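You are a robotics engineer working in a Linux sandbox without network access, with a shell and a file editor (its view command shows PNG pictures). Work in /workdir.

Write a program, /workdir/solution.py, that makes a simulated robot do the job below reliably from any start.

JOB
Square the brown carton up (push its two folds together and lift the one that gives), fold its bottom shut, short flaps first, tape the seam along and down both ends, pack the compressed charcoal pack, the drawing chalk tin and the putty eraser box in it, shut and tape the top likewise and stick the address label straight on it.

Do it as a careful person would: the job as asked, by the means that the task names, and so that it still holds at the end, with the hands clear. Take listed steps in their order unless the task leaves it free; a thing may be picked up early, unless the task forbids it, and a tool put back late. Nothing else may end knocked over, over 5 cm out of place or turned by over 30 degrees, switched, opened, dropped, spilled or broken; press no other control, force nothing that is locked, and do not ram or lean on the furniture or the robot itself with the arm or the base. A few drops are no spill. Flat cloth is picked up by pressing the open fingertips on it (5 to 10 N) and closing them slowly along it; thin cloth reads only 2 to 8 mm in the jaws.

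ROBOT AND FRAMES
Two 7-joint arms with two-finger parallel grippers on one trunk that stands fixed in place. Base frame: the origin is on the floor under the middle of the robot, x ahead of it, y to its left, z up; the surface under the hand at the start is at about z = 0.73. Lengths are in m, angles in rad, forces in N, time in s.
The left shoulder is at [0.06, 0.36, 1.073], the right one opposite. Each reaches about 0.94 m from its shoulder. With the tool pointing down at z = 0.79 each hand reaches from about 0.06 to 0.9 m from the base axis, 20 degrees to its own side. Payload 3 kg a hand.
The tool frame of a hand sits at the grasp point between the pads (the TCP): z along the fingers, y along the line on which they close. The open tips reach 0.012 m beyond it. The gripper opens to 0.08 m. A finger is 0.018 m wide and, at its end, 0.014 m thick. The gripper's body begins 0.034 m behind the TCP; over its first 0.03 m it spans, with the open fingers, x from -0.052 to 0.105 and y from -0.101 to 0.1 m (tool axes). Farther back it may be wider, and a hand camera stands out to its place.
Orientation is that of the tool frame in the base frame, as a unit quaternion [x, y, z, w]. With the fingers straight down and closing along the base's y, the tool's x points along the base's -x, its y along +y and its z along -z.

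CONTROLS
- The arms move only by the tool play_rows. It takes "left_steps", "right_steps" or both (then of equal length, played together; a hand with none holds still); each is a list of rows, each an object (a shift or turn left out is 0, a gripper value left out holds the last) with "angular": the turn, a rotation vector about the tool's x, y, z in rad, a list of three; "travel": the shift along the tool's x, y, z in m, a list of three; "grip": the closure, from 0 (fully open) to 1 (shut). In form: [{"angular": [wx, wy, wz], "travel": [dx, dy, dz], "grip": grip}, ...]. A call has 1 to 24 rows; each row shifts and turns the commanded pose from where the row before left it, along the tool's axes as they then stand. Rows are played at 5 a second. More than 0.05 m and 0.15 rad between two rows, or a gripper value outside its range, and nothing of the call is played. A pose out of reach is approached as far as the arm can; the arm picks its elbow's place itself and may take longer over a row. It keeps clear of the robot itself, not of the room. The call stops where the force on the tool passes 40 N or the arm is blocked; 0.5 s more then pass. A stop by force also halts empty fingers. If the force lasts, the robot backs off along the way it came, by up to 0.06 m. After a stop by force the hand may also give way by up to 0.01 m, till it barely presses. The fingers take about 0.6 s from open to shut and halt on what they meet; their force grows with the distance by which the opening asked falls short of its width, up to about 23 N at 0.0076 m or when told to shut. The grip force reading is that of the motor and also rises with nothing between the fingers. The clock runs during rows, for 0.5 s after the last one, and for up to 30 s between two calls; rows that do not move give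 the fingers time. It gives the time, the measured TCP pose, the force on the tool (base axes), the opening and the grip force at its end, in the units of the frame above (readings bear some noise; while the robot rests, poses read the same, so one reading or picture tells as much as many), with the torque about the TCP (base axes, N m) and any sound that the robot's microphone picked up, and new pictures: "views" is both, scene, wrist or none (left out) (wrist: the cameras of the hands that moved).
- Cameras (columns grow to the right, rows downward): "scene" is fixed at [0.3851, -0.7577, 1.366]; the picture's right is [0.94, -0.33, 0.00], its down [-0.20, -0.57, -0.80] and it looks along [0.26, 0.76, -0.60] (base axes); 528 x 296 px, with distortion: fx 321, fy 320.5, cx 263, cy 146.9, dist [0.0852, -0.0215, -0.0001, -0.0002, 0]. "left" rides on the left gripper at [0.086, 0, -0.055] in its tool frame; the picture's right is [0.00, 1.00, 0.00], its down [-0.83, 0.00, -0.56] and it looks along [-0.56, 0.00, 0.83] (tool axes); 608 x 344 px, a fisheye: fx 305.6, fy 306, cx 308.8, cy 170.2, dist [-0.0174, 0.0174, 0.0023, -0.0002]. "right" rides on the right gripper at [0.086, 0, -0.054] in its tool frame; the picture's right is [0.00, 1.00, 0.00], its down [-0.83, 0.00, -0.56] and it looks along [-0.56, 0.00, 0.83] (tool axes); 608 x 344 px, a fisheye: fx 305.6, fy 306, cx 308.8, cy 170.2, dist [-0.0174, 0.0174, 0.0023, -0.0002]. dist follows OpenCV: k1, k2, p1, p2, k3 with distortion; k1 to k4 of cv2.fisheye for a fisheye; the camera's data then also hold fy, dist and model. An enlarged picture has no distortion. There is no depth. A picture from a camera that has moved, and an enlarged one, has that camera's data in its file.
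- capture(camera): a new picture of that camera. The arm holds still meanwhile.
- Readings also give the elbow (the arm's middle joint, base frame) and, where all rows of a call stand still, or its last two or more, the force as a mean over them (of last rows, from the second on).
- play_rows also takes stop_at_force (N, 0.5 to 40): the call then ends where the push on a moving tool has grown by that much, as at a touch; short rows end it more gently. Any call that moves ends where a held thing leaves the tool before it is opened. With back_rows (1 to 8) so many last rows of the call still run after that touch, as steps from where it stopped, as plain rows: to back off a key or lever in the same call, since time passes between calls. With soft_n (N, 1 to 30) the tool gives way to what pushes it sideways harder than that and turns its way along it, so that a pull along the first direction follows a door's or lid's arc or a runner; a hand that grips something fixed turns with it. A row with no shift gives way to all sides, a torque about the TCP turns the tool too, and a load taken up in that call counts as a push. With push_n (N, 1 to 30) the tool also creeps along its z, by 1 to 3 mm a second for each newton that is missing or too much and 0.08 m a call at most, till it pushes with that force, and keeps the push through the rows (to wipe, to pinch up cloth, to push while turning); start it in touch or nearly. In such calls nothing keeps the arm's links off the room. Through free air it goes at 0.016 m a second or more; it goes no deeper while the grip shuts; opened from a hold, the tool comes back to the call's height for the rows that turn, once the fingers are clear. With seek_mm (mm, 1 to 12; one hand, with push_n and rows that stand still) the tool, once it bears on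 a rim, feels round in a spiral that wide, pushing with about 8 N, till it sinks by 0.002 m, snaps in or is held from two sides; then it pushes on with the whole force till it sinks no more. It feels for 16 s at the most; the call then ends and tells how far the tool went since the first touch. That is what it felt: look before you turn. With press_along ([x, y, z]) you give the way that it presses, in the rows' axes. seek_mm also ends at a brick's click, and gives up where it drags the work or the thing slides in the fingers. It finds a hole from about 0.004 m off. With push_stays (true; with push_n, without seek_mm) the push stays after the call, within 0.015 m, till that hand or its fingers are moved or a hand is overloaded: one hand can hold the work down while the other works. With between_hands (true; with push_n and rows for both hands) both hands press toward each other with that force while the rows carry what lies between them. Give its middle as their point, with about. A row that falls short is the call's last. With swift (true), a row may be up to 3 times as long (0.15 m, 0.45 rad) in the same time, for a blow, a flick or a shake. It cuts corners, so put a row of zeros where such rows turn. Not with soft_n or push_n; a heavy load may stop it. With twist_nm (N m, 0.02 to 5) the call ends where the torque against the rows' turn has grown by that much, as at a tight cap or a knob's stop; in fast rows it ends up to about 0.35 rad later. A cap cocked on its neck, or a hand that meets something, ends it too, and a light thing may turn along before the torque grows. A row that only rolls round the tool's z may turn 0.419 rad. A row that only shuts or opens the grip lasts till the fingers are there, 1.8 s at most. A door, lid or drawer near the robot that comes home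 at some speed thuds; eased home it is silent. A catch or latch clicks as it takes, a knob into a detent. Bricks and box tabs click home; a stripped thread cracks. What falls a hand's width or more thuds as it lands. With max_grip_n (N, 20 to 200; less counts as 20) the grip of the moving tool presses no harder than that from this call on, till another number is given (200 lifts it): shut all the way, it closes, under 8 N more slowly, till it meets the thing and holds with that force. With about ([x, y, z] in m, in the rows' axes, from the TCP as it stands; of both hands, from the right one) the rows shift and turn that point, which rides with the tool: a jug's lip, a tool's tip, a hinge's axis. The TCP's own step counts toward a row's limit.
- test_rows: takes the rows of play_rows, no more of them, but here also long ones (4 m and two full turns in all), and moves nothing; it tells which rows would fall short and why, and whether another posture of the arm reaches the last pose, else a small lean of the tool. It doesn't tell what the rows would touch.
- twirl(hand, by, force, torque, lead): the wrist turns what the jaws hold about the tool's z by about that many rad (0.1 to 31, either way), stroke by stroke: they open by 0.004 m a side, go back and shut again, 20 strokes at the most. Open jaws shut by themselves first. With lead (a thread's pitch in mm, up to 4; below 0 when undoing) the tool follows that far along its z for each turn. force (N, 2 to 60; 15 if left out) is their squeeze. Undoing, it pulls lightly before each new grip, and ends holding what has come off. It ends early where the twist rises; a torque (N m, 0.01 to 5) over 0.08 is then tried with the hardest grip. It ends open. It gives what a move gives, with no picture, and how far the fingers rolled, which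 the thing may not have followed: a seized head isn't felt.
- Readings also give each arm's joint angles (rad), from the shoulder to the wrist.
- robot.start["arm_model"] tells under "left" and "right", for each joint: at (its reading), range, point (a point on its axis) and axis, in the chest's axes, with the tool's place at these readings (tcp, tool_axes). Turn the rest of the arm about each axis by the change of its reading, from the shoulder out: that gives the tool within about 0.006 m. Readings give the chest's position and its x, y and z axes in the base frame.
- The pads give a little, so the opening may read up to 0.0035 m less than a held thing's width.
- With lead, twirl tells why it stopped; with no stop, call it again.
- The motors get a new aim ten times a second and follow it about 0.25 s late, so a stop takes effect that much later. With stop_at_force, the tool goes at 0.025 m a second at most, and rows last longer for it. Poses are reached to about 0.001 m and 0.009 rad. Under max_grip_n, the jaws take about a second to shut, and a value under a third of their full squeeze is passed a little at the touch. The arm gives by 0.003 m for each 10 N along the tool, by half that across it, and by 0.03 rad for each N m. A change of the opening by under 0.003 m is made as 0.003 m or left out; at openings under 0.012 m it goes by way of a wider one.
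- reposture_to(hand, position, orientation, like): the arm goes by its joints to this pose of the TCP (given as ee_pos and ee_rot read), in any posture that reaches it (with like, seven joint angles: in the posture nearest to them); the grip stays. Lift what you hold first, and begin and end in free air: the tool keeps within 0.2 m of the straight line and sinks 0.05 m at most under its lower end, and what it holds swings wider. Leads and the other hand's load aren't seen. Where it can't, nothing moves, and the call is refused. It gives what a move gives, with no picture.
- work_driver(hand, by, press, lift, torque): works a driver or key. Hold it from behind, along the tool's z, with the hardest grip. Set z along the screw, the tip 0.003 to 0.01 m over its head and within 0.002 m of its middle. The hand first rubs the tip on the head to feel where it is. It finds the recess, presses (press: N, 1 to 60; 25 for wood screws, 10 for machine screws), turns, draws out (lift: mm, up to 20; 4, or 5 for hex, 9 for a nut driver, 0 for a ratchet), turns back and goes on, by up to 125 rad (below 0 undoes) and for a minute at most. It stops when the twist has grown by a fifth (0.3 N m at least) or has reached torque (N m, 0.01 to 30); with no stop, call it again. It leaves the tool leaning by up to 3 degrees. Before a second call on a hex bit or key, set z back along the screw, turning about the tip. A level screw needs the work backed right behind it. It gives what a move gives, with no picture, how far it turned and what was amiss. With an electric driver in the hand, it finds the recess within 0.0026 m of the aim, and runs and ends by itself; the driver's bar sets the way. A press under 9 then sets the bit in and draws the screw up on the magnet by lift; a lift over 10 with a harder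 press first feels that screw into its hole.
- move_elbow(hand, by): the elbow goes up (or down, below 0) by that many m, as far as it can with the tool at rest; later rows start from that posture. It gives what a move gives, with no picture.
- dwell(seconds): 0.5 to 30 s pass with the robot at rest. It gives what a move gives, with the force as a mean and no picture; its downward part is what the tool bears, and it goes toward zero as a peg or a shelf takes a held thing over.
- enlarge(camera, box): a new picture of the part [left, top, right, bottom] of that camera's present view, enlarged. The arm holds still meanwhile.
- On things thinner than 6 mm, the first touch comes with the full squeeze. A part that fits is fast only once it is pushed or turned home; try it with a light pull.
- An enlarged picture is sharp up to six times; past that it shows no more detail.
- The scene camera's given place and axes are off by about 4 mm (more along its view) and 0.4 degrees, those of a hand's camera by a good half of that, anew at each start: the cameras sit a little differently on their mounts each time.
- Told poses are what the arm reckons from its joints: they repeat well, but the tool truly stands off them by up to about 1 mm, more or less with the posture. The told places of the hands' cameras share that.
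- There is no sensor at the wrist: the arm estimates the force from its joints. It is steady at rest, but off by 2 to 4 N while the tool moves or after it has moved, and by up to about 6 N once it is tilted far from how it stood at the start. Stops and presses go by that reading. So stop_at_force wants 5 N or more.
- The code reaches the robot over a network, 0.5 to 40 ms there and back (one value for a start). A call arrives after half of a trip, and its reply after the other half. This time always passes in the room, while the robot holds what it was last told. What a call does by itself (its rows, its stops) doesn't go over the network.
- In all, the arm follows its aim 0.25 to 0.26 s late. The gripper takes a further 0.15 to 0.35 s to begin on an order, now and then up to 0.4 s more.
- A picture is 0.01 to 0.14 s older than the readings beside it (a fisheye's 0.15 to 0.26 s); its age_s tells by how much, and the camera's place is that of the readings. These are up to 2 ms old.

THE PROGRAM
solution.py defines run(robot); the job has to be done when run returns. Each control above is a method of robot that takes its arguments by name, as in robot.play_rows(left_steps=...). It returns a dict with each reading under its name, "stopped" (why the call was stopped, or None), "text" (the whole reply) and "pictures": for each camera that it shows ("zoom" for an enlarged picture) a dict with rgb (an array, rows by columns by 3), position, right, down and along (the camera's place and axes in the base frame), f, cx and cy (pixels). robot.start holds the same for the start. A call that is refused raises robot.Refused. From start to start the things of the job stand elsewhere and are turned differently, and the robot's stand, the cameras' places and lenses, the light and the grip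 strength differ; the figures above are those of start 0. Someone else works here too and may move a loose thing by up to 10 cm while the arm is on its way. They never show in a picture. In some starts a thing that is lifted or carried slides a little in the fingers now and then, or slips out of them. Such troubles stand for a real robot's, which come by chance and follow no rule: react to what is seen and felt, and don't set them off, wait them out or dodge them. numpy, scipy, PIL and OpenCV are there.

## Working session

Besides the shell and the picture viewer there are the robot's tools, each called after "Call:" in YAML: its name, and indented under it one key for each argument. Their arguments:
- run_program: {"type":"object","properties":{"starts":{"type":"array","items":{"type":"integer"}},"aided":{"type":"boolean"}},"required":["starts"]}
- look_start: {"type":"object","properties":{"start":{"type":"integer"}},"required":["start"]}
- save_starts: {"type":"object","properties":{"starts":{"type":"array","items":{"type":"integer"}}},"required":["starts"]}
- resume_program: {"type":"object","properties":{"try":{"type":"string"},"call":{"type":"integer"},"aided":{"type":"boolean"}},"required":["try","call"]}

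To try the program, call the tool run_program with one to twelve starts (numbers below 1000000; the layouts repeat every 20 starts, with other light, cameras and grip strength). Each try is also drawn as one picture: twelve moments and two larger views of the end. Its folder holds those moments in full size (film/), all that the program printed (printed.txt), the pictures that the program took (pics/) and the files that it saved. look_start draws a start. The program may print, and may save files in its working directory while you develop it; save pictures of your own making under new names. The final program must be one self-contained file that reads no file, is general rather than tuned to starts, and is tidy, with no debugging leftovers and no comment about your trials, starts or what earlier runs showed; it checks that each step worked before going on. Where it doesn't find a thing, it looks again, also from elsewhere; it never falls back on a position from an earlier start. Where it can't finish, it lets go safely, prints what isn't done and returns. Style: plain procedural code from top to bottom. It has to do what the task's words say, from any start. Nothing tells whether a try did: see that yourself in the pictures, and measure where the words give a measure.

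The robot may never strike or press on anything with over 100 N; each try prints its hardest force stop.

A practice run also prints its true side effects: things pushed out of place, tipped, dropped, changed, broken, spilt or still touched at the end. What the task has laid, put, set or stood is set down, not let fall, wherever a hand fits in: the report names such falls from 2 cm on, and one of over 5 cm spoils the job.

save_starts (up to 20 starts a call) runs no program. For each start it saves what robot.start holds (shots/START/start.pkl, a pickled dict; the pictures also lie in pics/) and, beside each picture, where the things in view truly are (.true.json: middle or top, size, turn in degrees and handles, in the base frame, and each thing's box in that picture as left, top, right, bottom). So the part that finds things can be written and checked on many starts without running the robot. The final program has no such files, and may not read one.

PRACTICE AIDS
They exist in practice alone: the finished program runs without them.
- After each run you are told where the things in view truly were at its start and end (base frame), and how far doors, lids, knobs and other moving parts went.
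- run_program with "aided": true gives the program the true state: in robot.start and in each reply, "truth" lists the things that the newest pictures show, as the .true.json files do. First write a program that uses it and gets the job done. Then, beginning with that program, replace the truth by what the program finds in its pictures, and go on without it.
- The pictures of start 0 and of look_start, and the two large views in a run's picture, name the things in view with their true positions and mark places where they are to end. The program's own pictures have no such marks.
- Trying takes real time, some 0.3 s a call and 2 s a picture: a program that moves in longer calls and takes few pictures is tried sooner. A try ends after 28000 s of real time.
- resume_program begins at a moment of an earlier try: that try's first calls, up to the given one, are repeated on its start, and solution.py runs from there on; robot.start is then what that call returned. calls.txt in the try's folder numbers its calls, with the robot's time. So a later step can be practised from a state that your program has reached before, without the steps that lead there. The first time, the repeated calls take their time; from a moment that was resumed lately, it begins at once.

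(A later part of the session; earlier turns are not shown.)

```bash
cd /workdir && ls && cmp solution.py fallback_112.py && echo same && wc -l solution.py src/* && ls runs | tail -30
```

```text
cam.py
dv.py
e1.py
e_label.py
ed.py
fallback_112.py
fl.sh
kin.py
lg
lib0.py
mk.py
mkx.py
p.py
pics
pr.sh
runs
shots
solution.py
src
src_075
src_087
src_109
src_112
start0
t1.py
t10.py
t11.py
t12.py
t13.py
t14.py
t15.py
t16.py
t17.py
t18.py
t19.py
t2.py
t20.py
t21.py
t22.py
t23.py
t24.py
t25.py
t26.py
t27.py
t28.py
t29.py
t3.py
t30.py
t31.py
t4.py
t5.py
t6.py
t7.py
t8.py
t9.py
tile.py
v
x.py
same
  1612 solution.py
   240 src/a_head.py
    92 src/b_shapes.py
   169 src/c_robot.py
   289 src/d_vision.py
   826 src/e_steps.py
    78 src/z_dbg.py
  3306 total
108_start106
109_start105
109_start106
109_start108
109_start109
109_start110
109_start111
110_start108
111_start112
111_start113
111_start114
111_start115
111_start116
111_start117
111_start118
111_start119
111_start120
111_start121
111_start122
111_start123
112_start124
112_start125
112_start126
112_start127
112_start128
112_start129
112_start130
112_start131
112_start132
112_start133
```

```bash
cd /workdir; cat mk.py
```

```text
#!/usr/bin/env python3
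# mk.py final | mk.py [last] | mk.py resume <try> <first> [last]
import sys,glob,base64
src=''.join(open(f'/workdir/src/{f}.py').read() for f in ('a_head','b_shapes','c_robot','d_vision','e_steps'))
a=sys.argv[1:]
if a[:1]==['final']: src=''.join(l for l in src.splitlines(True) if not l.rstrip().endswith('# dbg'))
if a[:1]!=['final']:
    first,last,call,res=0,99,0,None
    if a[:1]==['resume']:
        first=int(a[2]); f=glob.glob(f'/workdir/runs/{a[1]}*/state_{first:02d}_*.pkl'); assert len(f)==1,f; f=f[0]
        call=int(f[:-4].split('_')[-1]); res=base64.b64encode(open(f,'rb').read()).decode(); last=int(a[3]) if a[3:] else 99
        print('resume',f.split('/')[-2],'call',call)
    elif a: last=int(a[0])
    src+=f'\n\nFIRST,LAST,FIRST_CALL,RESYNC,RESUME={first},{last},{call},False,{res!r}\n'+open('/workdir/src/z_dbg.py').read()
open('/workdir/solution.py','w').write(src); compile(src,'solution.py','exec')
```

```bash
cd /workdir && cat src/a_head.py src/b_shapes.py
```

```text
"""Makes up a carton, packs it, tapes it and labels it with two arms.

Poses are 4 x 4 matrices in the base frame. Lengths are in m, angles in degrees, forces in N.
A carton's frame lies in the middle of its four walls, x along the seam and z up.
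"""
import re

import cv2
import numpy as np
from scipy.optimize import least_squares
from scipy.spatial.transform import Rotation

LEFT, RIGHT = "left", "right"
HANDS = (LEFT, RIGHT)
SIDE = {LEFT: 1, RIGHT: -1}
X, Y, Z = np.eye(3)
TABLE = 0.73
TIP = 0.012                    # the fingertips reach this far beyond the TCP
FINGER_HALF = 0.009
JAWS = 0.08
WRIST = 0.207                  # behind the TCP
ARM = 0.77                     # from the shoulder to the wrist, at the most
CAMERA = np.array([0.086, 0, -0.055])      # in the tool's frame
OVERHEAD = TABLE + 0.31        # a hand this high clears the carton on its open flaps

CARD = 0.0035
HALF_LENGTH, HALF_WIDTH = 0.11, 0.08       # inside
LONG_HINGE, SHORT_HINGE = 0.0455, 0.042    # above the middle of the walls
LONG_FLAP, SHORT_FLAP = 0.0815, 0.08
ON_FLAPS = LONG_HINGE + LONG_FLAP          # height of the middle while it stands on open flaps
ON_BOTTOM = LONG_HINGE + CARD / 2
LID = LONG_HINGE + CARD
FLAT_HALF = HALF_LENGTH + HALF_WIDTH
FLAP_RESTS = ((0, 0), (0, 88), (-48, 0), (-48, 88), (25, 88), (53, 88), (90, 90))      # of the long and the short ones
FOLD_GAP = 0.05                # the jaws' opening while they square the carton up
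ASKEW = -40                    # the carton's turn at which each hand reaches one short flap

ROLL_RADIUS, ROLL_HALF = 0.055, 0.023      # the tape gun's frame is in the middle of its roll, z toward the hub
ROLL_HEIGHT = 0.027            # while the gun lies on its side
HUB_RADIUS, ROLLER_RADIUS = 0.037, 0.012
ROLLER = np.array([0.105, -0.0602, 0.005])
HANDLE = np.array([-0.072, -0.0257, 0.001])       # where it is held: near the roll, or the gun droops
HANDLE_BOX = ((-0.188, -0.0362, -0.012), (-0.06, -0.0162, 0.013))
GUN_RESTS = ((0, 0), (180, 0), (-90, -20), (-90, 10), (-90, 45), (-90, 180))     # tilt and pitch
BOTTOM_TAPE_END, TOP_TAPE_END = 0.054, 0.049       # how far the roller goes down each end

BOARD = TABLE + 0.018
GOODS = {"charcoal pack": ("print", (0.13, 0.05, 0.024)),
         "chalk tin": ("teal", (0.095, 0.046, 0.022)),
         "eraser box": ("yellow", (0.066, 0.044, 0.034))}
LABEL_SIZE = (0.114, 0.076)
LABEL_TOP = TABLE + 0.075
LABEL_TAB = LABEL_SIZE[0] / 3  # the end that is held and bends up

STATE = {}


class Trouble(Exception):
    """A step did not go as it should."""


class Slip(Trouble):
    """A held thing has moved in the jaws, or left them."""


# ---------------------------------------------------------------- geometry

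def shift(x=0.0, y=0.0, z=0.0):
    pose = np.eye(4)
    pose[:3, 3] = x, y, z
    return pose


def turn(axis, degrees):
    pose = np.eye(4)
    pose[:3, :3] = Rotation.from_rotvec(np.radians(degrees) * axis).as_matrix()
    return pose


def placed(x, y, z, yaw):
    return shift(x, y, z) @ turn(Z, yaw)


def raised(pose, height):
    return shift(z=height) @ pose


def apply(pose, points):
    return np.asarray(points, float) @ pose[:3, :3].T + pose[:3, 3]


def yaw_of(pose):
    return np.degrees(np.arctan2(pose[1, 0], pose[0, 0]))


def wrap(degrees, period=360):
    return (degrees + period / 2) % period - period / 2


def sin(degrees):
    return np.sin(np.radians(degrees))


def cos(degrees):
    return np.cos(np.radians(degrees))


def rotation_between(a, b):
    return Rotation.from_matrix(a[:3, :3].T @ b[:3, :3]).as_rotvec()


def apart(a, b):
    """Distance and angle between two poses."""
    return np.linalg.norm(a[:3, 3] - b[:3, 3]), np.degrees(np.linalg.norm(rotation_between(a, b)))


def blend(a, b, share):
    pose = a @ turn(rotation_between(a, b), np.degrees(share))
    pose[:3, 3] = a[:3, 3] + share * (b[:3, 3] - a[:3, 3])
    return pose


DOWN = turn(Y, 180)            # fingers down, the hand's camera toward -x
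GUN_GRIP = shift(*HANDLE) @ DOWN
SHOULDER = {hand: np.array([0.06, SIDE[hand] * 0.36, 1.073]) for hand in HANDS}
REST = {LEFT: shift(0.48, 0.16, 1.1) @ DOWN, RIGHT: shift(0.48, -0.58, 1.1) @ DOWN}


def fingertip(point, attitude, along_x=0.0, along_y=0.0):
    """The tool pose that puts a spot of the fingertips' plane at a point."""
    return shift(*point) @ attitude @ DOWN @ shift(-along_x, -along_y, -TIP)


def overreach(hand, pose):
    """How much nearer to the shoulder a pose has to come to be within reach, as a level vector."""
    out = apply(pose, (0, 0, -WRIST)) - SHOULDER[hand]
    level = np.hypot(*out[:2])
    return max(0, level - np.sqrt(ARM ** 2 - out[2] ** 2)) / level * out * (1, 1, 0)


def within_reach(hand, pose):
    return shift(*-overreach(hand, pose)) @ pose


def lean_to_reach(x, y):
    """How far the right hand has to lean to get to a spot near the table."""
    return np.degrees(np.arcsin(min(0.75, np.linalg.norm(overreach(RIGHT, shift(x + 0.02, y, TABLE) @ DOWN)) / WRIST)))


def lookout(point, heading, distance, dip):
    """The tool pose whose camera has a point in the part of its picture that the fingers leave free."""
    eye = placed(*point, heading) @ shift(-distance * cos(dip), 0, distance * sin(dip))
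    return eye @ turn(Y, dip - 64) @ DOWN @ shift(*-CAMERA)


# ---------------------------------------------------------------- where the hands go on the carton

def near_fold_stop(corner, squeeze=0.0):
    """Both fingers against the flat carton's near fold, giving room as the wall over it rises."""
    room = max(0, 0.042 + (CARD - 0.058 * cos(corner)) / sin(corner))
    lean = np.interp(corner, (20, 40), (7, 0))
    return fingertip((squeeze - room, 0, 0.0012 + 2 * FINGER_HALF * sin(lean)), turn(Y, -lean), -FINGER_HALF)


def far_fold_lift(corner, squeeze=0.0, press=0.0, lean=25):
    """The far fold in the nook of one leaning finger; measured from the near fold, like near_fold_stop."""
    point = (2 * HALF_LENGTH + 2 * HALF_WIDTH * cos(corner) + 0.001 * sin(corner) - squeeze, 0,
             CARD + 2 * HALF_WIDTH * sin(corner) - 0.001 - press)
    return fingertip(point, turn(Y, np.interp(corner, (50, 90), (lean, 3))) @ turn(Z, 90), 0, -FOLD_GAP / 2)


def fold_hold(hand, corner, squeeze=0.0, **lift):
    return near_fold_stop(corner, squeeze) if hand == LEFT else far_fold_lift(corner, squeeze, **lift)


def flap_pinch(side, outward):
    """Jaws on the edge of a long flap that leans outward by that angle."""
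    hinge = shift(0, side * HALF_WIDTH, LONG_HINGE) @ turn(X, -side * outward)
    return hinge @ shift(0, side * CARD / 2, LONG_FLAP - 0.016) @ DOWN


def short_flap_push(hand, angle):
    """One finger of the open hand on the outside of a short flap that is folded in by that angle."""
    end = -SIDE[hand]
    hinge = shift(end * HALF_LENGTH, 0, SHORT_HINGE) @ turn(Y, -end * angle)
    point = apply(hinge, (end * 0.0115, 0, 0.05))
    return shift(*point) @ turn(Y, end * 25) @ turn(Z, 90) @ DOWN @ shift(0, -end * 0.047, -0.005)


def short_flap_pinch(hand):
    """Jaws astride an end of the carton, to squeeze its short flap toward the inside of the wall."""
    end = -SIDE[hand]
    return fingertip((end * (HALF_LENGTH + CARD), 0, 0), turn(Y, end * 25) @ turn(Z, 90), 0, -end * 0.0135)


def long_flap_push(hand, angle, reach):
    """Both fingers on the outside of a long flap that is folded in by that angle."""
    point = apply(shift(-HALF_WIDTH, 0, LONG_HINGE) @ turn(Y, angle), (-0.0145, 0, reach))
    return turn(Z, -90 * SIDE[hand]) @ shift(*point) @ turn(Y, -35) @ DOWN @ shift(z=-0.003)


def long_flap_spread(hand, outward, reach=0.06):
    """Both fingers on the inside of a long flap that leans outward by that angle."""
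    point = apply(shift(-HALF_WIDTH, 0, LONG_HINGE) @ turn(Y, -outward), (0, 0, reach))
    return turn(Z, -90 * SIDE[hand]) @ fingertip(point, turn(Y, -20), FINGER_HALF)


def seam_hold(height, along=-0.06):
    """A finger on each long flap, beside the seam."""
    return fingertip((along, 0, LID + height), turn(Y, -25), FINGER_HALF)


def side_hold(height):
    """Both fingers on the left long flap, out of the tape gun's way."""
    return turn(Z, -90) @ fingertip((-0.062, 0, LID + height), turn(Y, -35), FINGER_HALF)


def wall_press(hand, gap, roll, lean):
    """Fingertips end on against a long wall. At roll 0 the cameras hang down; lean lifts the wrists."""
    point = (-HALF_WIDTH - CARD - gap - FINGER_HALF * abs(sin(lean)), 0, 0)
    return turn(Y, roll) @ turn(Z, -90 * SIDE[hand]) @ fingertip(point, turn(Y, lean - 90))


def roller_at(along, height, lean):
    """The tape gun's frame with its roller over the seam and its handle leaning toward the robot."""
    upright = np.eye(4)
    upright[:3, :3] = np.column_stack([-Z, X, -Y])
    return shift(along, 0, LID + height) @ turn(Y, -lean) @ upright @ shift(*-ROLLER)


def label_hold(crease, pitch):
    """Jaws on the label's tab, pitched down along the label; crease is the frame where the tab ends."""
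    return crease @ turn(Y, pitch - 90) @ turn(Z, -90) @ DOWN @ shift(z=-0.02 - TIP)


def label_pin(height):
    """One finger of the open right hand on the label's far end, leaning away from the left hand."""
    return turn(Z, -90) @ fingertip((0.015, LABEL_TAB, height), turn(Y, 45), -FINGER_HALF, -0.047)


# ---------------------------------------------------------------- shapes, as arrays of four-cornered faces

BLOCK_FACES = np.array([[[int(bit) for bit in f"{corner:03b}"] for corner in face] for face in
                        ((0, 1, 3, 2), (4, 5, 7, 6), (0, 1, 5, 4), (2, 3, 7, 6), (0, 2, 6, 4), (1, 3, 7, 5))])


def block(pose, low, high):
    return apply(pose, np.where(BLOCK_FACES, high, low))


def carton_shape(corner=90, upper=(0, 0, 0, 0), lower=0):
    """corner is the angle between the walls; upper, how far the left, right, far and near flaps are folded in."""
    x, y = HALF_WIDTH * cos(corner), HALF_WIDTH * sin(corner)
    walls = ((placed(x, y, 0, 0), HALF_LENGTH, LONG_HINGE, LONG_FLAP),
             (placed(-x, -y, 0, 180), HALF_LENGTH, LONG_HINGE, LONG_FLAP),
             (placed(HALF_LENGTH, 0, 0, corner - 180), HALF_WIDTH, SHORT_HINGE, SHORT_FLAP),
             (placed(-HALF_LENGTH, 0, 0, corner), HALF_WIDTH, SHORT_HINGE, SHORT_FLAP))
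    faces = []
    for (wall, half, hinge, flap), fold in zip(walls, upper):
        faces.append(block(wall, (-half, 0, -hinge), (half, CARD, hinge)))
        for end, angle in ((wall, fold), (wall @ turn(Y, 180), lower)):
            faces.append(block(end @ shift(z=hinge) @ turn(X, angle), (0.002 - half, 0, 0), (half - 0.002, CARD, flap)))
    return np.concatenate(faces)


def lying_frame(x, y, yaw, corner):
    """The carton's frame when it lies on the long wall whose middle is at x, y."""
    return placed(x, y, TABLE + CARD, yaw) @ turn(X, 90) @ shift(HALF_WIDTH * cos(corner), HALF_WIDTH * sin(corner))


def lying_shape(x, y, yaw, corner):
    return apply(lying_frame(x, y, yaw, corner), carton_shape(corner))


def flat_shape(x, y, yaw, corner=2):
    """The flat carton, with the middle between its two folds at x, y."""
    return lying_shape(x - HALF_WIDTH * cos(yaw), y - HALF_WIDTH * sin(yaw), yaw, corner)


def standing_shape(x, y, yaw, corner, *upper):
    return apply(placed(x, y, TABLE + ON_FLAPS, yaw), carton_shape(corner, upper))


def upright_shape(x, y, yaw, corner, *upper):
    return apply(placed(x, y, TABLE + ON_BOTTOM, yaw), carton_shape(corner, upper, 90))


def drum(middle, radius, half, sides):
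    rim = np.array([(radius * cos(angle), radius * sin(angle), 0) for angle in np.linspace(0, 360, sides + 1)])
    mantle = [(a - half * Z, b - half * Z, b + half * Z, a + half * Z) for a, b in zip(rim, rim[1:])]
    ends = [np.vstack([0 * Z, rim[i:i + 3]]) + end * half * Z for i in range(0, sides, 2) for end in (-1, 1)]
    return np.concatenate([mantle, ends]) + middle


def gun_frame(x, y, yaw, tilt=0, pitch=0):
    """tilt turns the tape gun off its side, and pitch turns it about the axis of its roll."""
    height = ROLL_RADIUS * abs(sin(tilt)) + ROLL_HEIGHT * abs(cos(tilt))
    return placed(x, y, TABLE + height, yaw) @ turn(X, tilt) @ turn(Z, pitch)


GUN_RED = np.concatenate([block(shift(), *HANDLE_BOX), drum(ROLL_HALF * Z, HUB_RADIUS, 0.001, 18)])
GUN_PLATE = np.array([(x, y, -ROLL_HEIGHT) for x, y in ((-0.075, 0.013), (0.026, 0.015), (0.06, -0.053), (-0.075, -0.044),
                                                       (0.109, -0.058), (0.103, -0.063))])[[[0, 1, 2, 3], [1, 4, 5, 2]]]
GUN_WHOLE = np.concatenate([block(shift(), *HANDLE_BOX), drum(0, ROLL_RADIUS, ROLL_HALF, 18), GUN_PLATE,
                            drum(ROLLER * (1, 1, 0), ROLLER_RADIUS, ROLL_HALF, 6),
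                            block(placed(0.042, 0.036, 0, -50), (0, 0, -ROLL_HALF), (0.112, 0.0005, ROLL_HALF))])


def gun_shape(x, y, yaw):
    """The handle and the hub of the tape gun, as it lies on its side."""
    return apply(gun_frame(x, y, yaw), GUN_RED)


def fallen_gun_shape(*numbers):
    return apply(gun_frame(*numbers), GUN_WHOLE)


def sheet_shape(length, width, height):
    """The shape of a level rectangle, by its x, y and yaw."""
    corners = [[(x * length / 2, y * width / 2, 0) for x, y in ((-1, -1), (1, -1), (1, 1), (-1, 1))]]
    return lambda x, y, yaw: apply(placed(x, y, height, yaw), corners)


def goods_shape(name, foot):
    """The coloured part of a thing whose underside is at that height, by its x, y and yaw."""
    colour, (length, width, height) = GOODS[name]
    if colour == "print":
        return sheet_shape(length - 0.006, width - 0.006, foot + height)
    half = np.array([length / 2 - 0.001, width / 2 - 0.001])
    return lambda x, y, yaw: block(placed(x, y, foot, yaw), (*-half, 0), (*half, height - 0.001))
```

```bash
cd /workdir && cat src/c_robot.py src/d_vision.py
```

```text
# ---------------------------------------------------------------- moving

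def call(control, **arguments):
    reply = getattr(STATE["robot"], control)(**arguments)
    STATE["readings"].update(reply)
    return reply


def reading(hand, name):
    return STATE["readings"][f"{hand}_{name}"]


def force(hand):
    return np.array(reading(hand, "contact_force"))


def tool(hand):
    pose = shift(*reading(hand, "ee_pos"))
    pose[:3, :3] = Rotation.from_quat(reading(hand, "ee_rot")).as_matrix()
    return pose


def aim(hand):
    return STATE["aim"][hand]


def play(paths, speed=0.22, spin=40, gap=None, touch=None):
    """Takes the hands through their poses in step. With touch, tells whether a push of that force ended the move."""
    hands = list(paths)
    track = [[aim(hand) for hand in hands]]
    for goals in zip(*paths.values()):
        legs = list(zip(track[-1], goals))
        seconds = max(np.max(np.divide(apart(*leg), (speed, spin))) for leg in legs)
        count = max(1, int(np.ceil(5 * seconds - 1e-6)))
        track += [[blend(*leg, (row + 1) / count) for leg in legs] for row in range(count)]

    for first in range(1, len(track), 24):
        arguments = {"stop_at_force": touch} if touch else {}
        for index, hand in enumerate(hands):
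            poses = [row[index] for row in track[first - 1:first + 24]]
            arguments[f"{hand}_steps"] = [
                {"travel": (np.linalg.inv(a) @ b)[:3, 3].tolist(), "angular": rotation_between(a, b).tolist(),
                 **({} if gap is None else {"grip": 1 - gap / JAWS})} for a, b in zip(poses, poses[1:])]
            STATE["aim"][hand] = poses[-1]
        reply = call("play_rows", **arguments)
        STATE["heard"] += reply["text"]
        short = "out of reach" in reply["text"] or any(apart(tool(hand), aim(hand))[0] > 0.025 for hand in hands)
        if reply["stopped"] or short:
            STATE["aim"].update({hand: tool(hand) for hand in hands})
        if gap is None:
            check_holds(hands, "left the tool" in reply["text"], reply["stopped"] and not touch)
        if "left the tool" in reply["text"] and reply["stopped"]:      # a flap has yielded to the jaws
            rest_of_track = track[first - 1 + int(re.search(r"in row (\d+)", reply["stopped"]).group(1)):]
            return play(dict(zip(hands, zip(*rest_of_track))), speed, spin, gap, touch)
        if touch and reply["stopped"]:
            return True
        expect(not reply["stopped"] and not short, reply["stopped"] or "a pose is out of reach")
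    return False


def check_holds(hands, told_of_loss, halted):
    """What a hand has lost is to be looked for under it. Halted fingers have to be shut again to tell."""
    for hand in hands:
        name = STATE["held"][hand]
        if name and halted:
            set_jaws(hand, 0)
        if name and (told_of_loss or reading(hand, "opening") < STATE["width"][hand] / 2 - 0.001):
            STATE["held"][hand] = None
            STATE["foot"].pop(name, None)
            STATE[name] = (*tool(hand)[:2, 3], STATE[name][2])
            raise Slip(f"the {name} slipped out of the jaws")


def move(hand, *poses, **options):
    return play({hand: poses}, **options)


def both(pose_of, rows, **options):
    """Moves both hands through pose_of(hand, *row)."""
    return play({hand: [pose_of(hand, *row) for row in rows] for hand in HANDS}, **options)


def set_jaws(hand, gap):
    move(hand, aim(hand), gap=gap)
    return reading(hand, "opening")


def seize(hand, name, least, most):
    """Shuts the jaws. Tells whether they hold something of the right width."""
    STATE["held"][hand], STATE["width"][hand] = name, 0
    STATE["width"][hand] = set_jaws(hand, 0)
    STATE["held"][hand] = name if least <= STATE["width"][hand] <= most else None
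    return bool(STATE["held"][hand])


def release(hand, gap):
    STATE["held"][hand] = None
    set_jaws(hand, gap)


def lean_and_heading(pose):
    """Splits a hand's attitude, so that its wrist can be led round the side on which it turns freely."""
    axis = np.cross(-Z, pose[:3, 2])
    size = np.linalg.norm(axis) + 1e-9
    lean = axis / size * np.degrees(np.arctan2(size, -pose[2, 2]))
    return lean, yaw_of(turn(lean, -1) @ pose @ DOWN)


def posture(hand, pose):
    """Joint angles for a pose, with the upper arm untwisted and the elbow not out to the left."""
    model = STATE["arm model"][hand]
    home = shift(*model["tcp"])
    home[:3, :3] = np.transpose(model["tool_axes"])

    def misses(joints):
        links = [shift(*STATE["readings"]["chest position"])]
        for point, axis, change in zip(np.array(model["point"]), np.array(model["axis"]), np.degrees(joints - model["at"])):
            links.append(links[-1] @ shift(*point) @ turn(axis, change) @ shift(*-point))
        reached, elbow = links[7] @ home, apply(links[3], model["point"][3])
        return np.r_[(reached - pose)[:3, 3], 0.3 * rotation_between(reached, pose), 0.01 * joints[2], 0.3 * max(0, elbow[1] - 0.35)]

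    return least_squares(misses, model["at"], bounds=np.transpose(model["range"])).x


def overhead(hand, pose):
    return within_reach(hand, raised(pose, max(0, OVERHEAD + 0.02 - pose[2, 3])))


def straighten(hand, goal):
    """Keeps the elbow clear of the room: untwists the upper arm, and goes by the joints where the left arm folds up."""
    folds_up = hand == LEFT and np.linalg.norm(apply(goal, (0, 0, -WRIST)) - SHOULDER[hand]) < 0.56
    if not folds_up and abs(reading(hand, "joint angles")[2]) < 0.45:
        return
    if aim(hand)[2, 3] < OVERHEAD:
        move(hand, overhead(hand, aim(hand)))
    pose = overhead(hand, goal) if folds_up else tool(hand)
    try:
        reply = call("reposture_to", hand=hand, position=pose[:3, 3].tolist(), like=posture(hand, pose).tolist(),
                     orientation=Rotation.from_matrix(pose[:3, :3]).as_quat().tolist())
    except STATE["robot"].Refused:
        return
    STATE["aim"][hand] = tool(hand)
    expect(not reply["stopped"], reply["stopped"])


def travel(goals, height=OVERHEAD, gap=None):
    """Takes each hand up to a height, over to its goal and down to it, and lets it settle there."""
    paths = {}
    for hand, goal in goals.items():
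        if height >= OVERHEAD and not STATE["held"][hand]:
            straighten(hand, goal)
        ends = [np.r_[pose[:2, 3], max(pose[2, 3], height), np.r_[lean_and_heading(pose)]] for pose in (aim(hand), goal)]
        paths[hand] = [within_reach(hand, shift(*spot[:3]) @ turn(spot[3:6], 1) @ turn(Z, spot[6]) @ DOWN)
                       for spot in np.linspace(*ends, 4)] + [goal] * 3
    play(paths, gap=gap)
    STATE["aim"].update({hand: tool(hand) for hand in goals})


def rest(*hands):
    goals = {hand: REST[hand] for hand in hands if apart(aim(hand), REST[hand])[0] > 0.01}
    if goals:
        travel(goals)


def expect(condition, complaint, kind=Trouble):
    if not condition:
        raise kind(complaint)


# ---------------------------------------------------------------- seeing

SURE, LIKELY = 0.8, 0.55       # shares of an outline that match


def ramp(values, zero, one):
    return np.clip((values - zero) / (one - zero), 0, 1)


def disc(size):
    return cv2.getStructuringElement(cv2.MORPH_ELLIPSE, (size, size))


def project(view, points):
    """Fisheye pixels of points in the base frame."""
    x, y, z = np.moveaxis(apply(np.linalg.inv(view["camera"]), points), -1, 0)
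    radius = np.hypot(x, y) + 1e-9
    angle = np.arctan2(radius, z)
    scale = angle * np.polyval([*view["dist"][3::-1], 1], angle ** 2) / radius
    return np.stack([view["cx"] + view["f"] * x * scale, view["cy"] + view["fy"] * y * scale], axis=-1)


def table_colour(hand, logs):
    """The table's colour in a picture: at first that of the greenest large part, later that of what looks alike."""
    if hand not in STATE["green"]:
        green = cv2.blur(2 * logs[..., 1] - logs[..., 0] - logs[..., 2], (9, 9))
        STATE["green"][hand] = np.median(logs[np.abs(green - np.percentile(green, 90)) < 0.06], axis=0)
    off = logs - STATE["green"][hand]
    alike = (np.ptp(off, axis=2) < 0.12) & (off[..., 1] > -1)
    if alike.mean() > 0.08:
        STATE["green"][hand] = np.median(logs[alike], axis=0)
    return STATE["green"][hand]


def make_view(hand, picture, tool, opening):
    """A picture with its camera's pose, its colours balanced on the green table, and the fingers blanked out."""
    view = {key: picture[key] for key in ("f", "fy", "cx", "cy", "dist")}
    told = np.eye(4)
    told[:3] = np.column_stack([picture[key] for key in ("right", "down", "along", "position")])
    told[:3, :3] = Rotation.from_matrix(told[:3, :3]).as_matrix()
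    view.update(hand=hand, told=told, camera=told @ STATE["mount"][hand])

    logs = np.log(cv2.GaussianBlur(np.asarray(picture["rgb"], np.float32), (0, 0), 0.6) + 3)
    logs = logs - table_colour(hand, logs)
    view.update(red=logs[..., 0] - logs[..., 1] - 0.21, blue=logs[..., 2] - logs[..., 1] - 0.14,
                light=logs.mean(axis=2), hidden=np.zeros(logs.shape[:2], np.uint8))

    for side in (-1, 1):
        finger = [(x, side * (opening / 2 + y), z) for x in (-0.014, 0.014)
                  for y, z in ((-0.002, 0.015), (0.018, 0.015), (-0.002, -0.034), (0.042, -0.034))]
        cv2.fillConvexPoly(view["hidden"], cv2.convexHull(project(view, apply(tool, finger)).astype(np.int32)), 1)
    return view


def colour_map(view, colour):
    """How well each pixel fits a colour, from 0 to 1; not a number where the fingers hide the view."""
    red, blue, light = view["red"], view["blue"], view["light"]
    yellow = np.minimum(ramp(blue, -0.35, -0.75), ramp(red + 0.3 * blue, 0.06, -0.02))
    if colour == "light":
        fits = light
    elif colour == "tape":     # more orange than card from above, and glossier from the side
        fits = cv2.blur(red - blue + light, (5, 5))
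    elif colour == "brown":
        fits = np.minimum(ramp(red, -0.15, 0.13), ramp(blue, -0.1, -0.22)) * (1 - yellow)
    elif colour == "green":
        fits = ramp(np.hypot(red + 0.21, blue + 0.14), 0.18, 0.1)
    elif colour == "red":
        fits = np.minimum(ramp(red, 0.3, 0.8), ramp(red + blue, -0.1, 0.5))
    elif colour == "gun":
        bright = np.fmax(ramp(red - blue, 0.6, 0.9), colour_map(view, "red"))
        steel = ramp(np.hypot(cv2.blur(red, (3, 3)), cv2.blur(blue, (3, 3))), 0.17, 0.12) * ramp(light, 0.45, 0.3)
        fits = np.maximum(bright, cv2.erode(steel, disc(3)) * cv2.dilate(bright, disc(61)))
    elif colour == "yellow":
        fits = yellow * ramp(red, -0.12, 0)
    elif colour == "teal":
        fits = ramp(red, -0.28, -0.5) * ramp(light, -2.1, -1.7)
    elif colour == "print":
        ground = cv2.morphologyEx(light, cv2.MORPH_OPEN, disc(9))
        tint = cv2.dilate(np.hypot(*(cv2.blur(hue, (5, 5)) for hue in (red, blue))), disc(3))
        fits = ramp(np.exp(light) - np.exp(ground), 0.08, 0.2) * ramp(ground, 0.1, -0.1) * ramp(tint, 0.22, 0.16)
    else:
        fits = ramp(light, 0.15, 0.55) * ramp(np.hypot(red, blue), 0.26, 0.1)
    if colour in ("yellow", "teal", "print", "white", "gun"):
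        fits = cv2.morphologyEx(fits, cv2.MORPH_CLOSE, disc({"print": 21, "gun": 15}.get(colour, 9)))
    return np.where(view["hidden"], np.nan, fits).astype(np.float32)


def sample(view, colour, points):
    """The colour's fit at a table of points in the base frame; not a number where they are out of sight."""
    if ("map", colour) not in view:
        view["map", colour] = colour_map(view, colour)
    pixels = project(view, points).astype(np.float32)
    return cv2.remap(view["map", colour], pixels[..., 0], pixels[..., 1], cv2.INTER_LINEAR, borderValue=np.nan)


def on_edges(faces, edge, share):
    starts, ends = faces.reshape(-1, 3), np.roll(faces, -1, axis=1).reshape(-1, 3)
    return starts[edge] + share[:, None] * (ends - starts)[edge]


def outline(faces, view):
    """Spots on a shape's outline in a view: each one's edge, its share along that edge, and the way outward."""
    eye = view["camera"][:3, 3]
    runs = (np.roll(faces, -1, axis=1) - faces).reshape(-1, 3)
    counts = np.round(np.linalg.norm(runs, axis=1) / 0.008).astype(int)
    edge = np.repeat(np.arange(len(runs)), counts)
    share = np.concatenate([(np.arange(count) + 0.5) / max(count, 1) for count in counts])
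    rays = on_edges(faces, edge, share) - eye
    across = np.cross(runs[edge], rays)
    across /= np.linalg.norm(across, axis=1, keepdims=True)
    fences = np.cross(faces - eye, runs.reshape(faces.shape)).reshape(-1, 3)

    def covered(step):
        sides = ((rays + step * across) @ fences.T > 0).reshape(len(rays), -1, 4).sum(axis=2)
        return (sides % 4 == 0).any(axis=1)

    ahead, behind = covered(0.0003) | covered(0.005), covered(-0.0003) | covered(-0.005)
    keep = ahead != behind
    return edge[keep], share[keep], np.where(ahead[:, None], -across, across)[keep]


def edge_targets(faces, view, colour, span):
    """Where the colour ends near each visible spot of the outline, as (edge, share, way outward, point, offset)."""
    edge, share, outward = outline(faces, view)
    points = on_edges(faces, edge, share)
    offsets = np.arange(-span - 0.004, span + 0.00401, 0.00025)
    profiles = sample(view, colour, points[:, None] + offsets[:, None] * outward[:, None])
    seen = ~np.isnan(profiles[:, np.abs(offsets) < 0.004]).any(axis=1)
    kernel = np.sign(np.arange(16, -17, -1)) * np.hanning(35)[1:-1]
    drops = np.lib.stride_tricks.sliding_window_view(profiles, 33, axis=1) @ kernel / kernel[:16].sum()
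    drops = np.nan_to_num(drops) * (1 - 0.3 * np.abs(offsets[16:-16]) / span)
    found = seen & (drops.max(axis=1) > 0.2)
    offset = offsets[16:-16][drops.argmax(axis=1)]
    targets = points + offset[:, None] * outward
    match = (found & (np.abs(offset) < 0.003)).sum() / max(seen.sum(), 0.4 * len(seen), 1)
    return edge[found], share[found], outward[found], targets[found], match


def mount_error(numbers):
    return shift(*numbers[:3]) @ turn(numbers[3:], 1)


def fit(views, colour, shape, guess, spread, mounts=False):
    """Adjusts a shape's numbers till its outline lies on the colour's edges. Gives them, and the share that matches.

    With mounts, six more numbers for each hand tell how its camera sits off the told place.
    """
    count = len(guess)
    guess = np.r_[guess, np.zeros(12 * mounts)]
    spread = np.r_[spread, np.tile(np.repeat((0.001, 0.1), 3), 2 * mounts)]

    def faces_in_views(steps):
        numbers = guess + steps * spread
        faces = shape(*numbers[:count])
        if not mounts:
            return [faces] * len(views)
        errors = dict(zip(HANDS, numbers[count:].reshape(2, 6)))
        return [apply(view["camera"] @ np.linalg.inv(view["told"] @ mount_error(errors[view["hand"]])), faces)
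                for view in views]

    def misses(steps):
        return np.concatenate([steps] + [1000 * np.sum((on_edges(faces, edge, share) - points) * outward, axis=1)
                                         for faces, (edge, share, outward, points, _) in zip(faces_in_views(steps), targets)])

    best = np.zeros(len(guess))
    for span in (0.02, 0.012, 0.006, 0.004):
        targets = [edge_targets(faces, view, colour, span) for faces, view in zip(faces_in_views(best), views)]
        best = least_squares(misses, best, loss="cauchy", f_scale=200 * span, max_nfev=8).x
    match = np.mean([edge_targets(faces, view, colour, 0.006)[-1] for faces, view in zip(faces_in_views(best), views)])
    return guess + best * spread, match


def search(views, colour, shape, guess, reach, yaws, step):
    """The x, y and yaw on a grid round the guess at which the shape best fits the colour."""
    line = np.arange(-np.ceil(reach / step), np.ceil(reach / step) + 1) * step
    moves = np.array([(x, y, 0) for x in line for y in line if np.hypot(x, y) < reach + step])
    best = (-np.inf, guess)
    for yaw in yaws:
        faces = shape(*guess[:2], guess[2] + yaw, *guess[3:])
        scores = np.zeros(len(moves))
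        for view in views:
            edge, share, outward = outline(faces, view)
            pick = np.linspace(0, len(edge) - 1, 60).astype(int)
            points = on_edges(faces, edge[pick], share[pick]) + moves[:, None]
            for side in (-1, 1):
                fits = sample(view, colour, points + side * step * outward[pick])
                scores -= side * np.nan_to_num(fits - 0.5).mean(axis=1)
        if scores.max() > best[0]:
            x, y, _ = moves[scores.argmax()]
            best = (scores.max(), (guess[0] + x, guess[1] + y, guess[2] + yaw, *guess[3:]))
    return best[1]


def pictures(hands):
    return [make_view(hand, call("capture", camera=hand)["pictures"][hand], tool(hand), reading(hand, "opening"))
            for hand in hands]


def look_at(point, hands, heading, distance, dip):
    """Pictures of a point, each hand looking from its own side."""
    travel({hand: within_reach(hand, lookout(point, -SIDE[hand] * heading, distance, dip)) for hand in hands})
    return pictures(hands)


def spot(views, colour, shape, guess, spread, reach=0.13, yaws=range(-30, 31, 10), step=0.012):
    """Fits a shape at the guess, and searches round it where that is no good."""
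    numbers, match = fit(views, colour, shape, guess, spread)
    if match > SURE:
        return numbers, match
    searched = fit(views, colour, shape, search(views, colour, shape, guess, reach, yaws, step), spread)
    return searched if searched[1] > match else (numbers, match)


def find_carton(height, *forms):
    """Looks at the carton with both hands' cameras, from further sides if need be.

    A form is a shape, a guess at its angles and their spread. Gives the first shape that fits well, or else the best
    one, and its numbers.
    """
    for heading, distance, reach, swing in ((45, 0.45, 0.13, 30), (65, 0.5, 0.2, 90), (55, 0.42, 0.3, 90)):
        STATE["views"] = look_at((*STATE["carton"][:2], TABLE + height), HANDS, heading, distance, 46)
        fits = []
        for shape, angles, spread in forms:
            fits.append(spot(STATE["views"], "brown", shape, (*STATE["carton"], *angles), (0.03, 0.03, 10, *spread),
                             reach, range(-swing, swing + 1, 10)))
            if fits[-1][1] > SURE:
                break
        best = np.argmax([match for _, match in fits])
        numbers, match = fits[best]
        if match > LIKELY:
            STATE["carton"] = numbers[:3]
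            return forms[best][0], numbers
    raise Trouble("the carton is not seen as it should be")


def find_small(hand, name, colour, shape, reach=0.13):
    """Looks for a thing with one hand's camera, from further sides if need be."""
    x, y, _ = STATE[name]
    for heading, distance, wider in ((0, 0.36, 0), (50, 0.4, 0.05), (-40, 0.5, 0.2)):
        views = look_at((x, y, TABLE + 0.03), [hand], heading, distance, 64)
        numbers, match = spot(views, colour, shape, STATE[name], (0.03, 0.03, 20), reach + wider, range(-180, 180, 15), 0.01)
        if match > LIKELY:
            STATE[name] = numbers
            return views
    raise Trouble(f"the {name} is not to be seen")


def fit_fallen_gun(views, rest, reach):
    """A pose of the tape gun near one of its rests, and how well it matches; not at all if its handle is not red."""
    numbers, match = spot(views, "gun", fallen_gun_shape, (*STATE["tape gun"], *rest), (0.03, 0.03, 20, 3, 15),
                          reach, range(-180, 180, 15))
    handle = apply(gun_frame(*numbers), [[HANDLE - back * X for back in np.arange(0.015, 0.105, 0.005)]])
    return numbers, match * (np.mean(np.fmax.reduce([sample(view, "red", handle) for view in views]) > 0.5) > 0.6)


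def find_gun():
    """The tape gun's x, y, yaw, tilt and pitch, however it has come to rest."""
    views = []
    for heading, distance, reach in ((20, 0.4, 0.15), (70, 0.42, 0.25), (0, 0.5, 0.3), (50, 0.55, 0.4)):
        views = views[-1:] + look_at((*STATE["tape gun"][:2], TABLE + 0.03), [RIGHT], heading, distance, 60)
        numbers, match = spot(views[-1:], "red", gun_shape, STATE["tape gun"], (0.03, 0.03, 20), reach, range(-180, 180, 15))
        if match > SURE:
            STATE["tape gun"] = numbers
            return (*numbers, 0, 0)
        if len(views) > 1:
            (x, y, yaw, tilt, pitch), match = max((fit_fallen_gun(views, rest, reach) for rest in GUN_RESTS), key=lambda found: found[1])
            if match > 0.2:
                STATE["tape gun"] = (x, y, wrap(yaw + pitch * round(cos(tilt))))
            if match > 0.4:
                return (*STATE["tape gun"], tilt, pitch * abs(round(sin(tilt))))
    raise Trouble("the tape gun is not to be seen")


def hover_over(hand, name, colour, shape, hover_of, gap):
    """Brings a hand close to a thing, till a look from there shows the thing where the hand expects it."""
    for _ in range(4):
        travel({hand: hover_of(*STATE[name])}, TABLE + 0.2, gap)
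        STATE["views"] = pictures([hand])
        numbers, match = spot(STATE["views"], colour, shape, STATE[name], (0.03, 0.03, 20), step=0.008)
        if match <= LIKELY:
            find_small(hand, name, colour, shape)
            continue
        distance, angle = apart(hover_of(*numbers), hover_of(*STATE[name]))
        STATE[name] = numbers
        if distance < 0.012 and angle < 6:
            return numbers
    raise Trouble(f"the {name} is not seen clearly enough")
```

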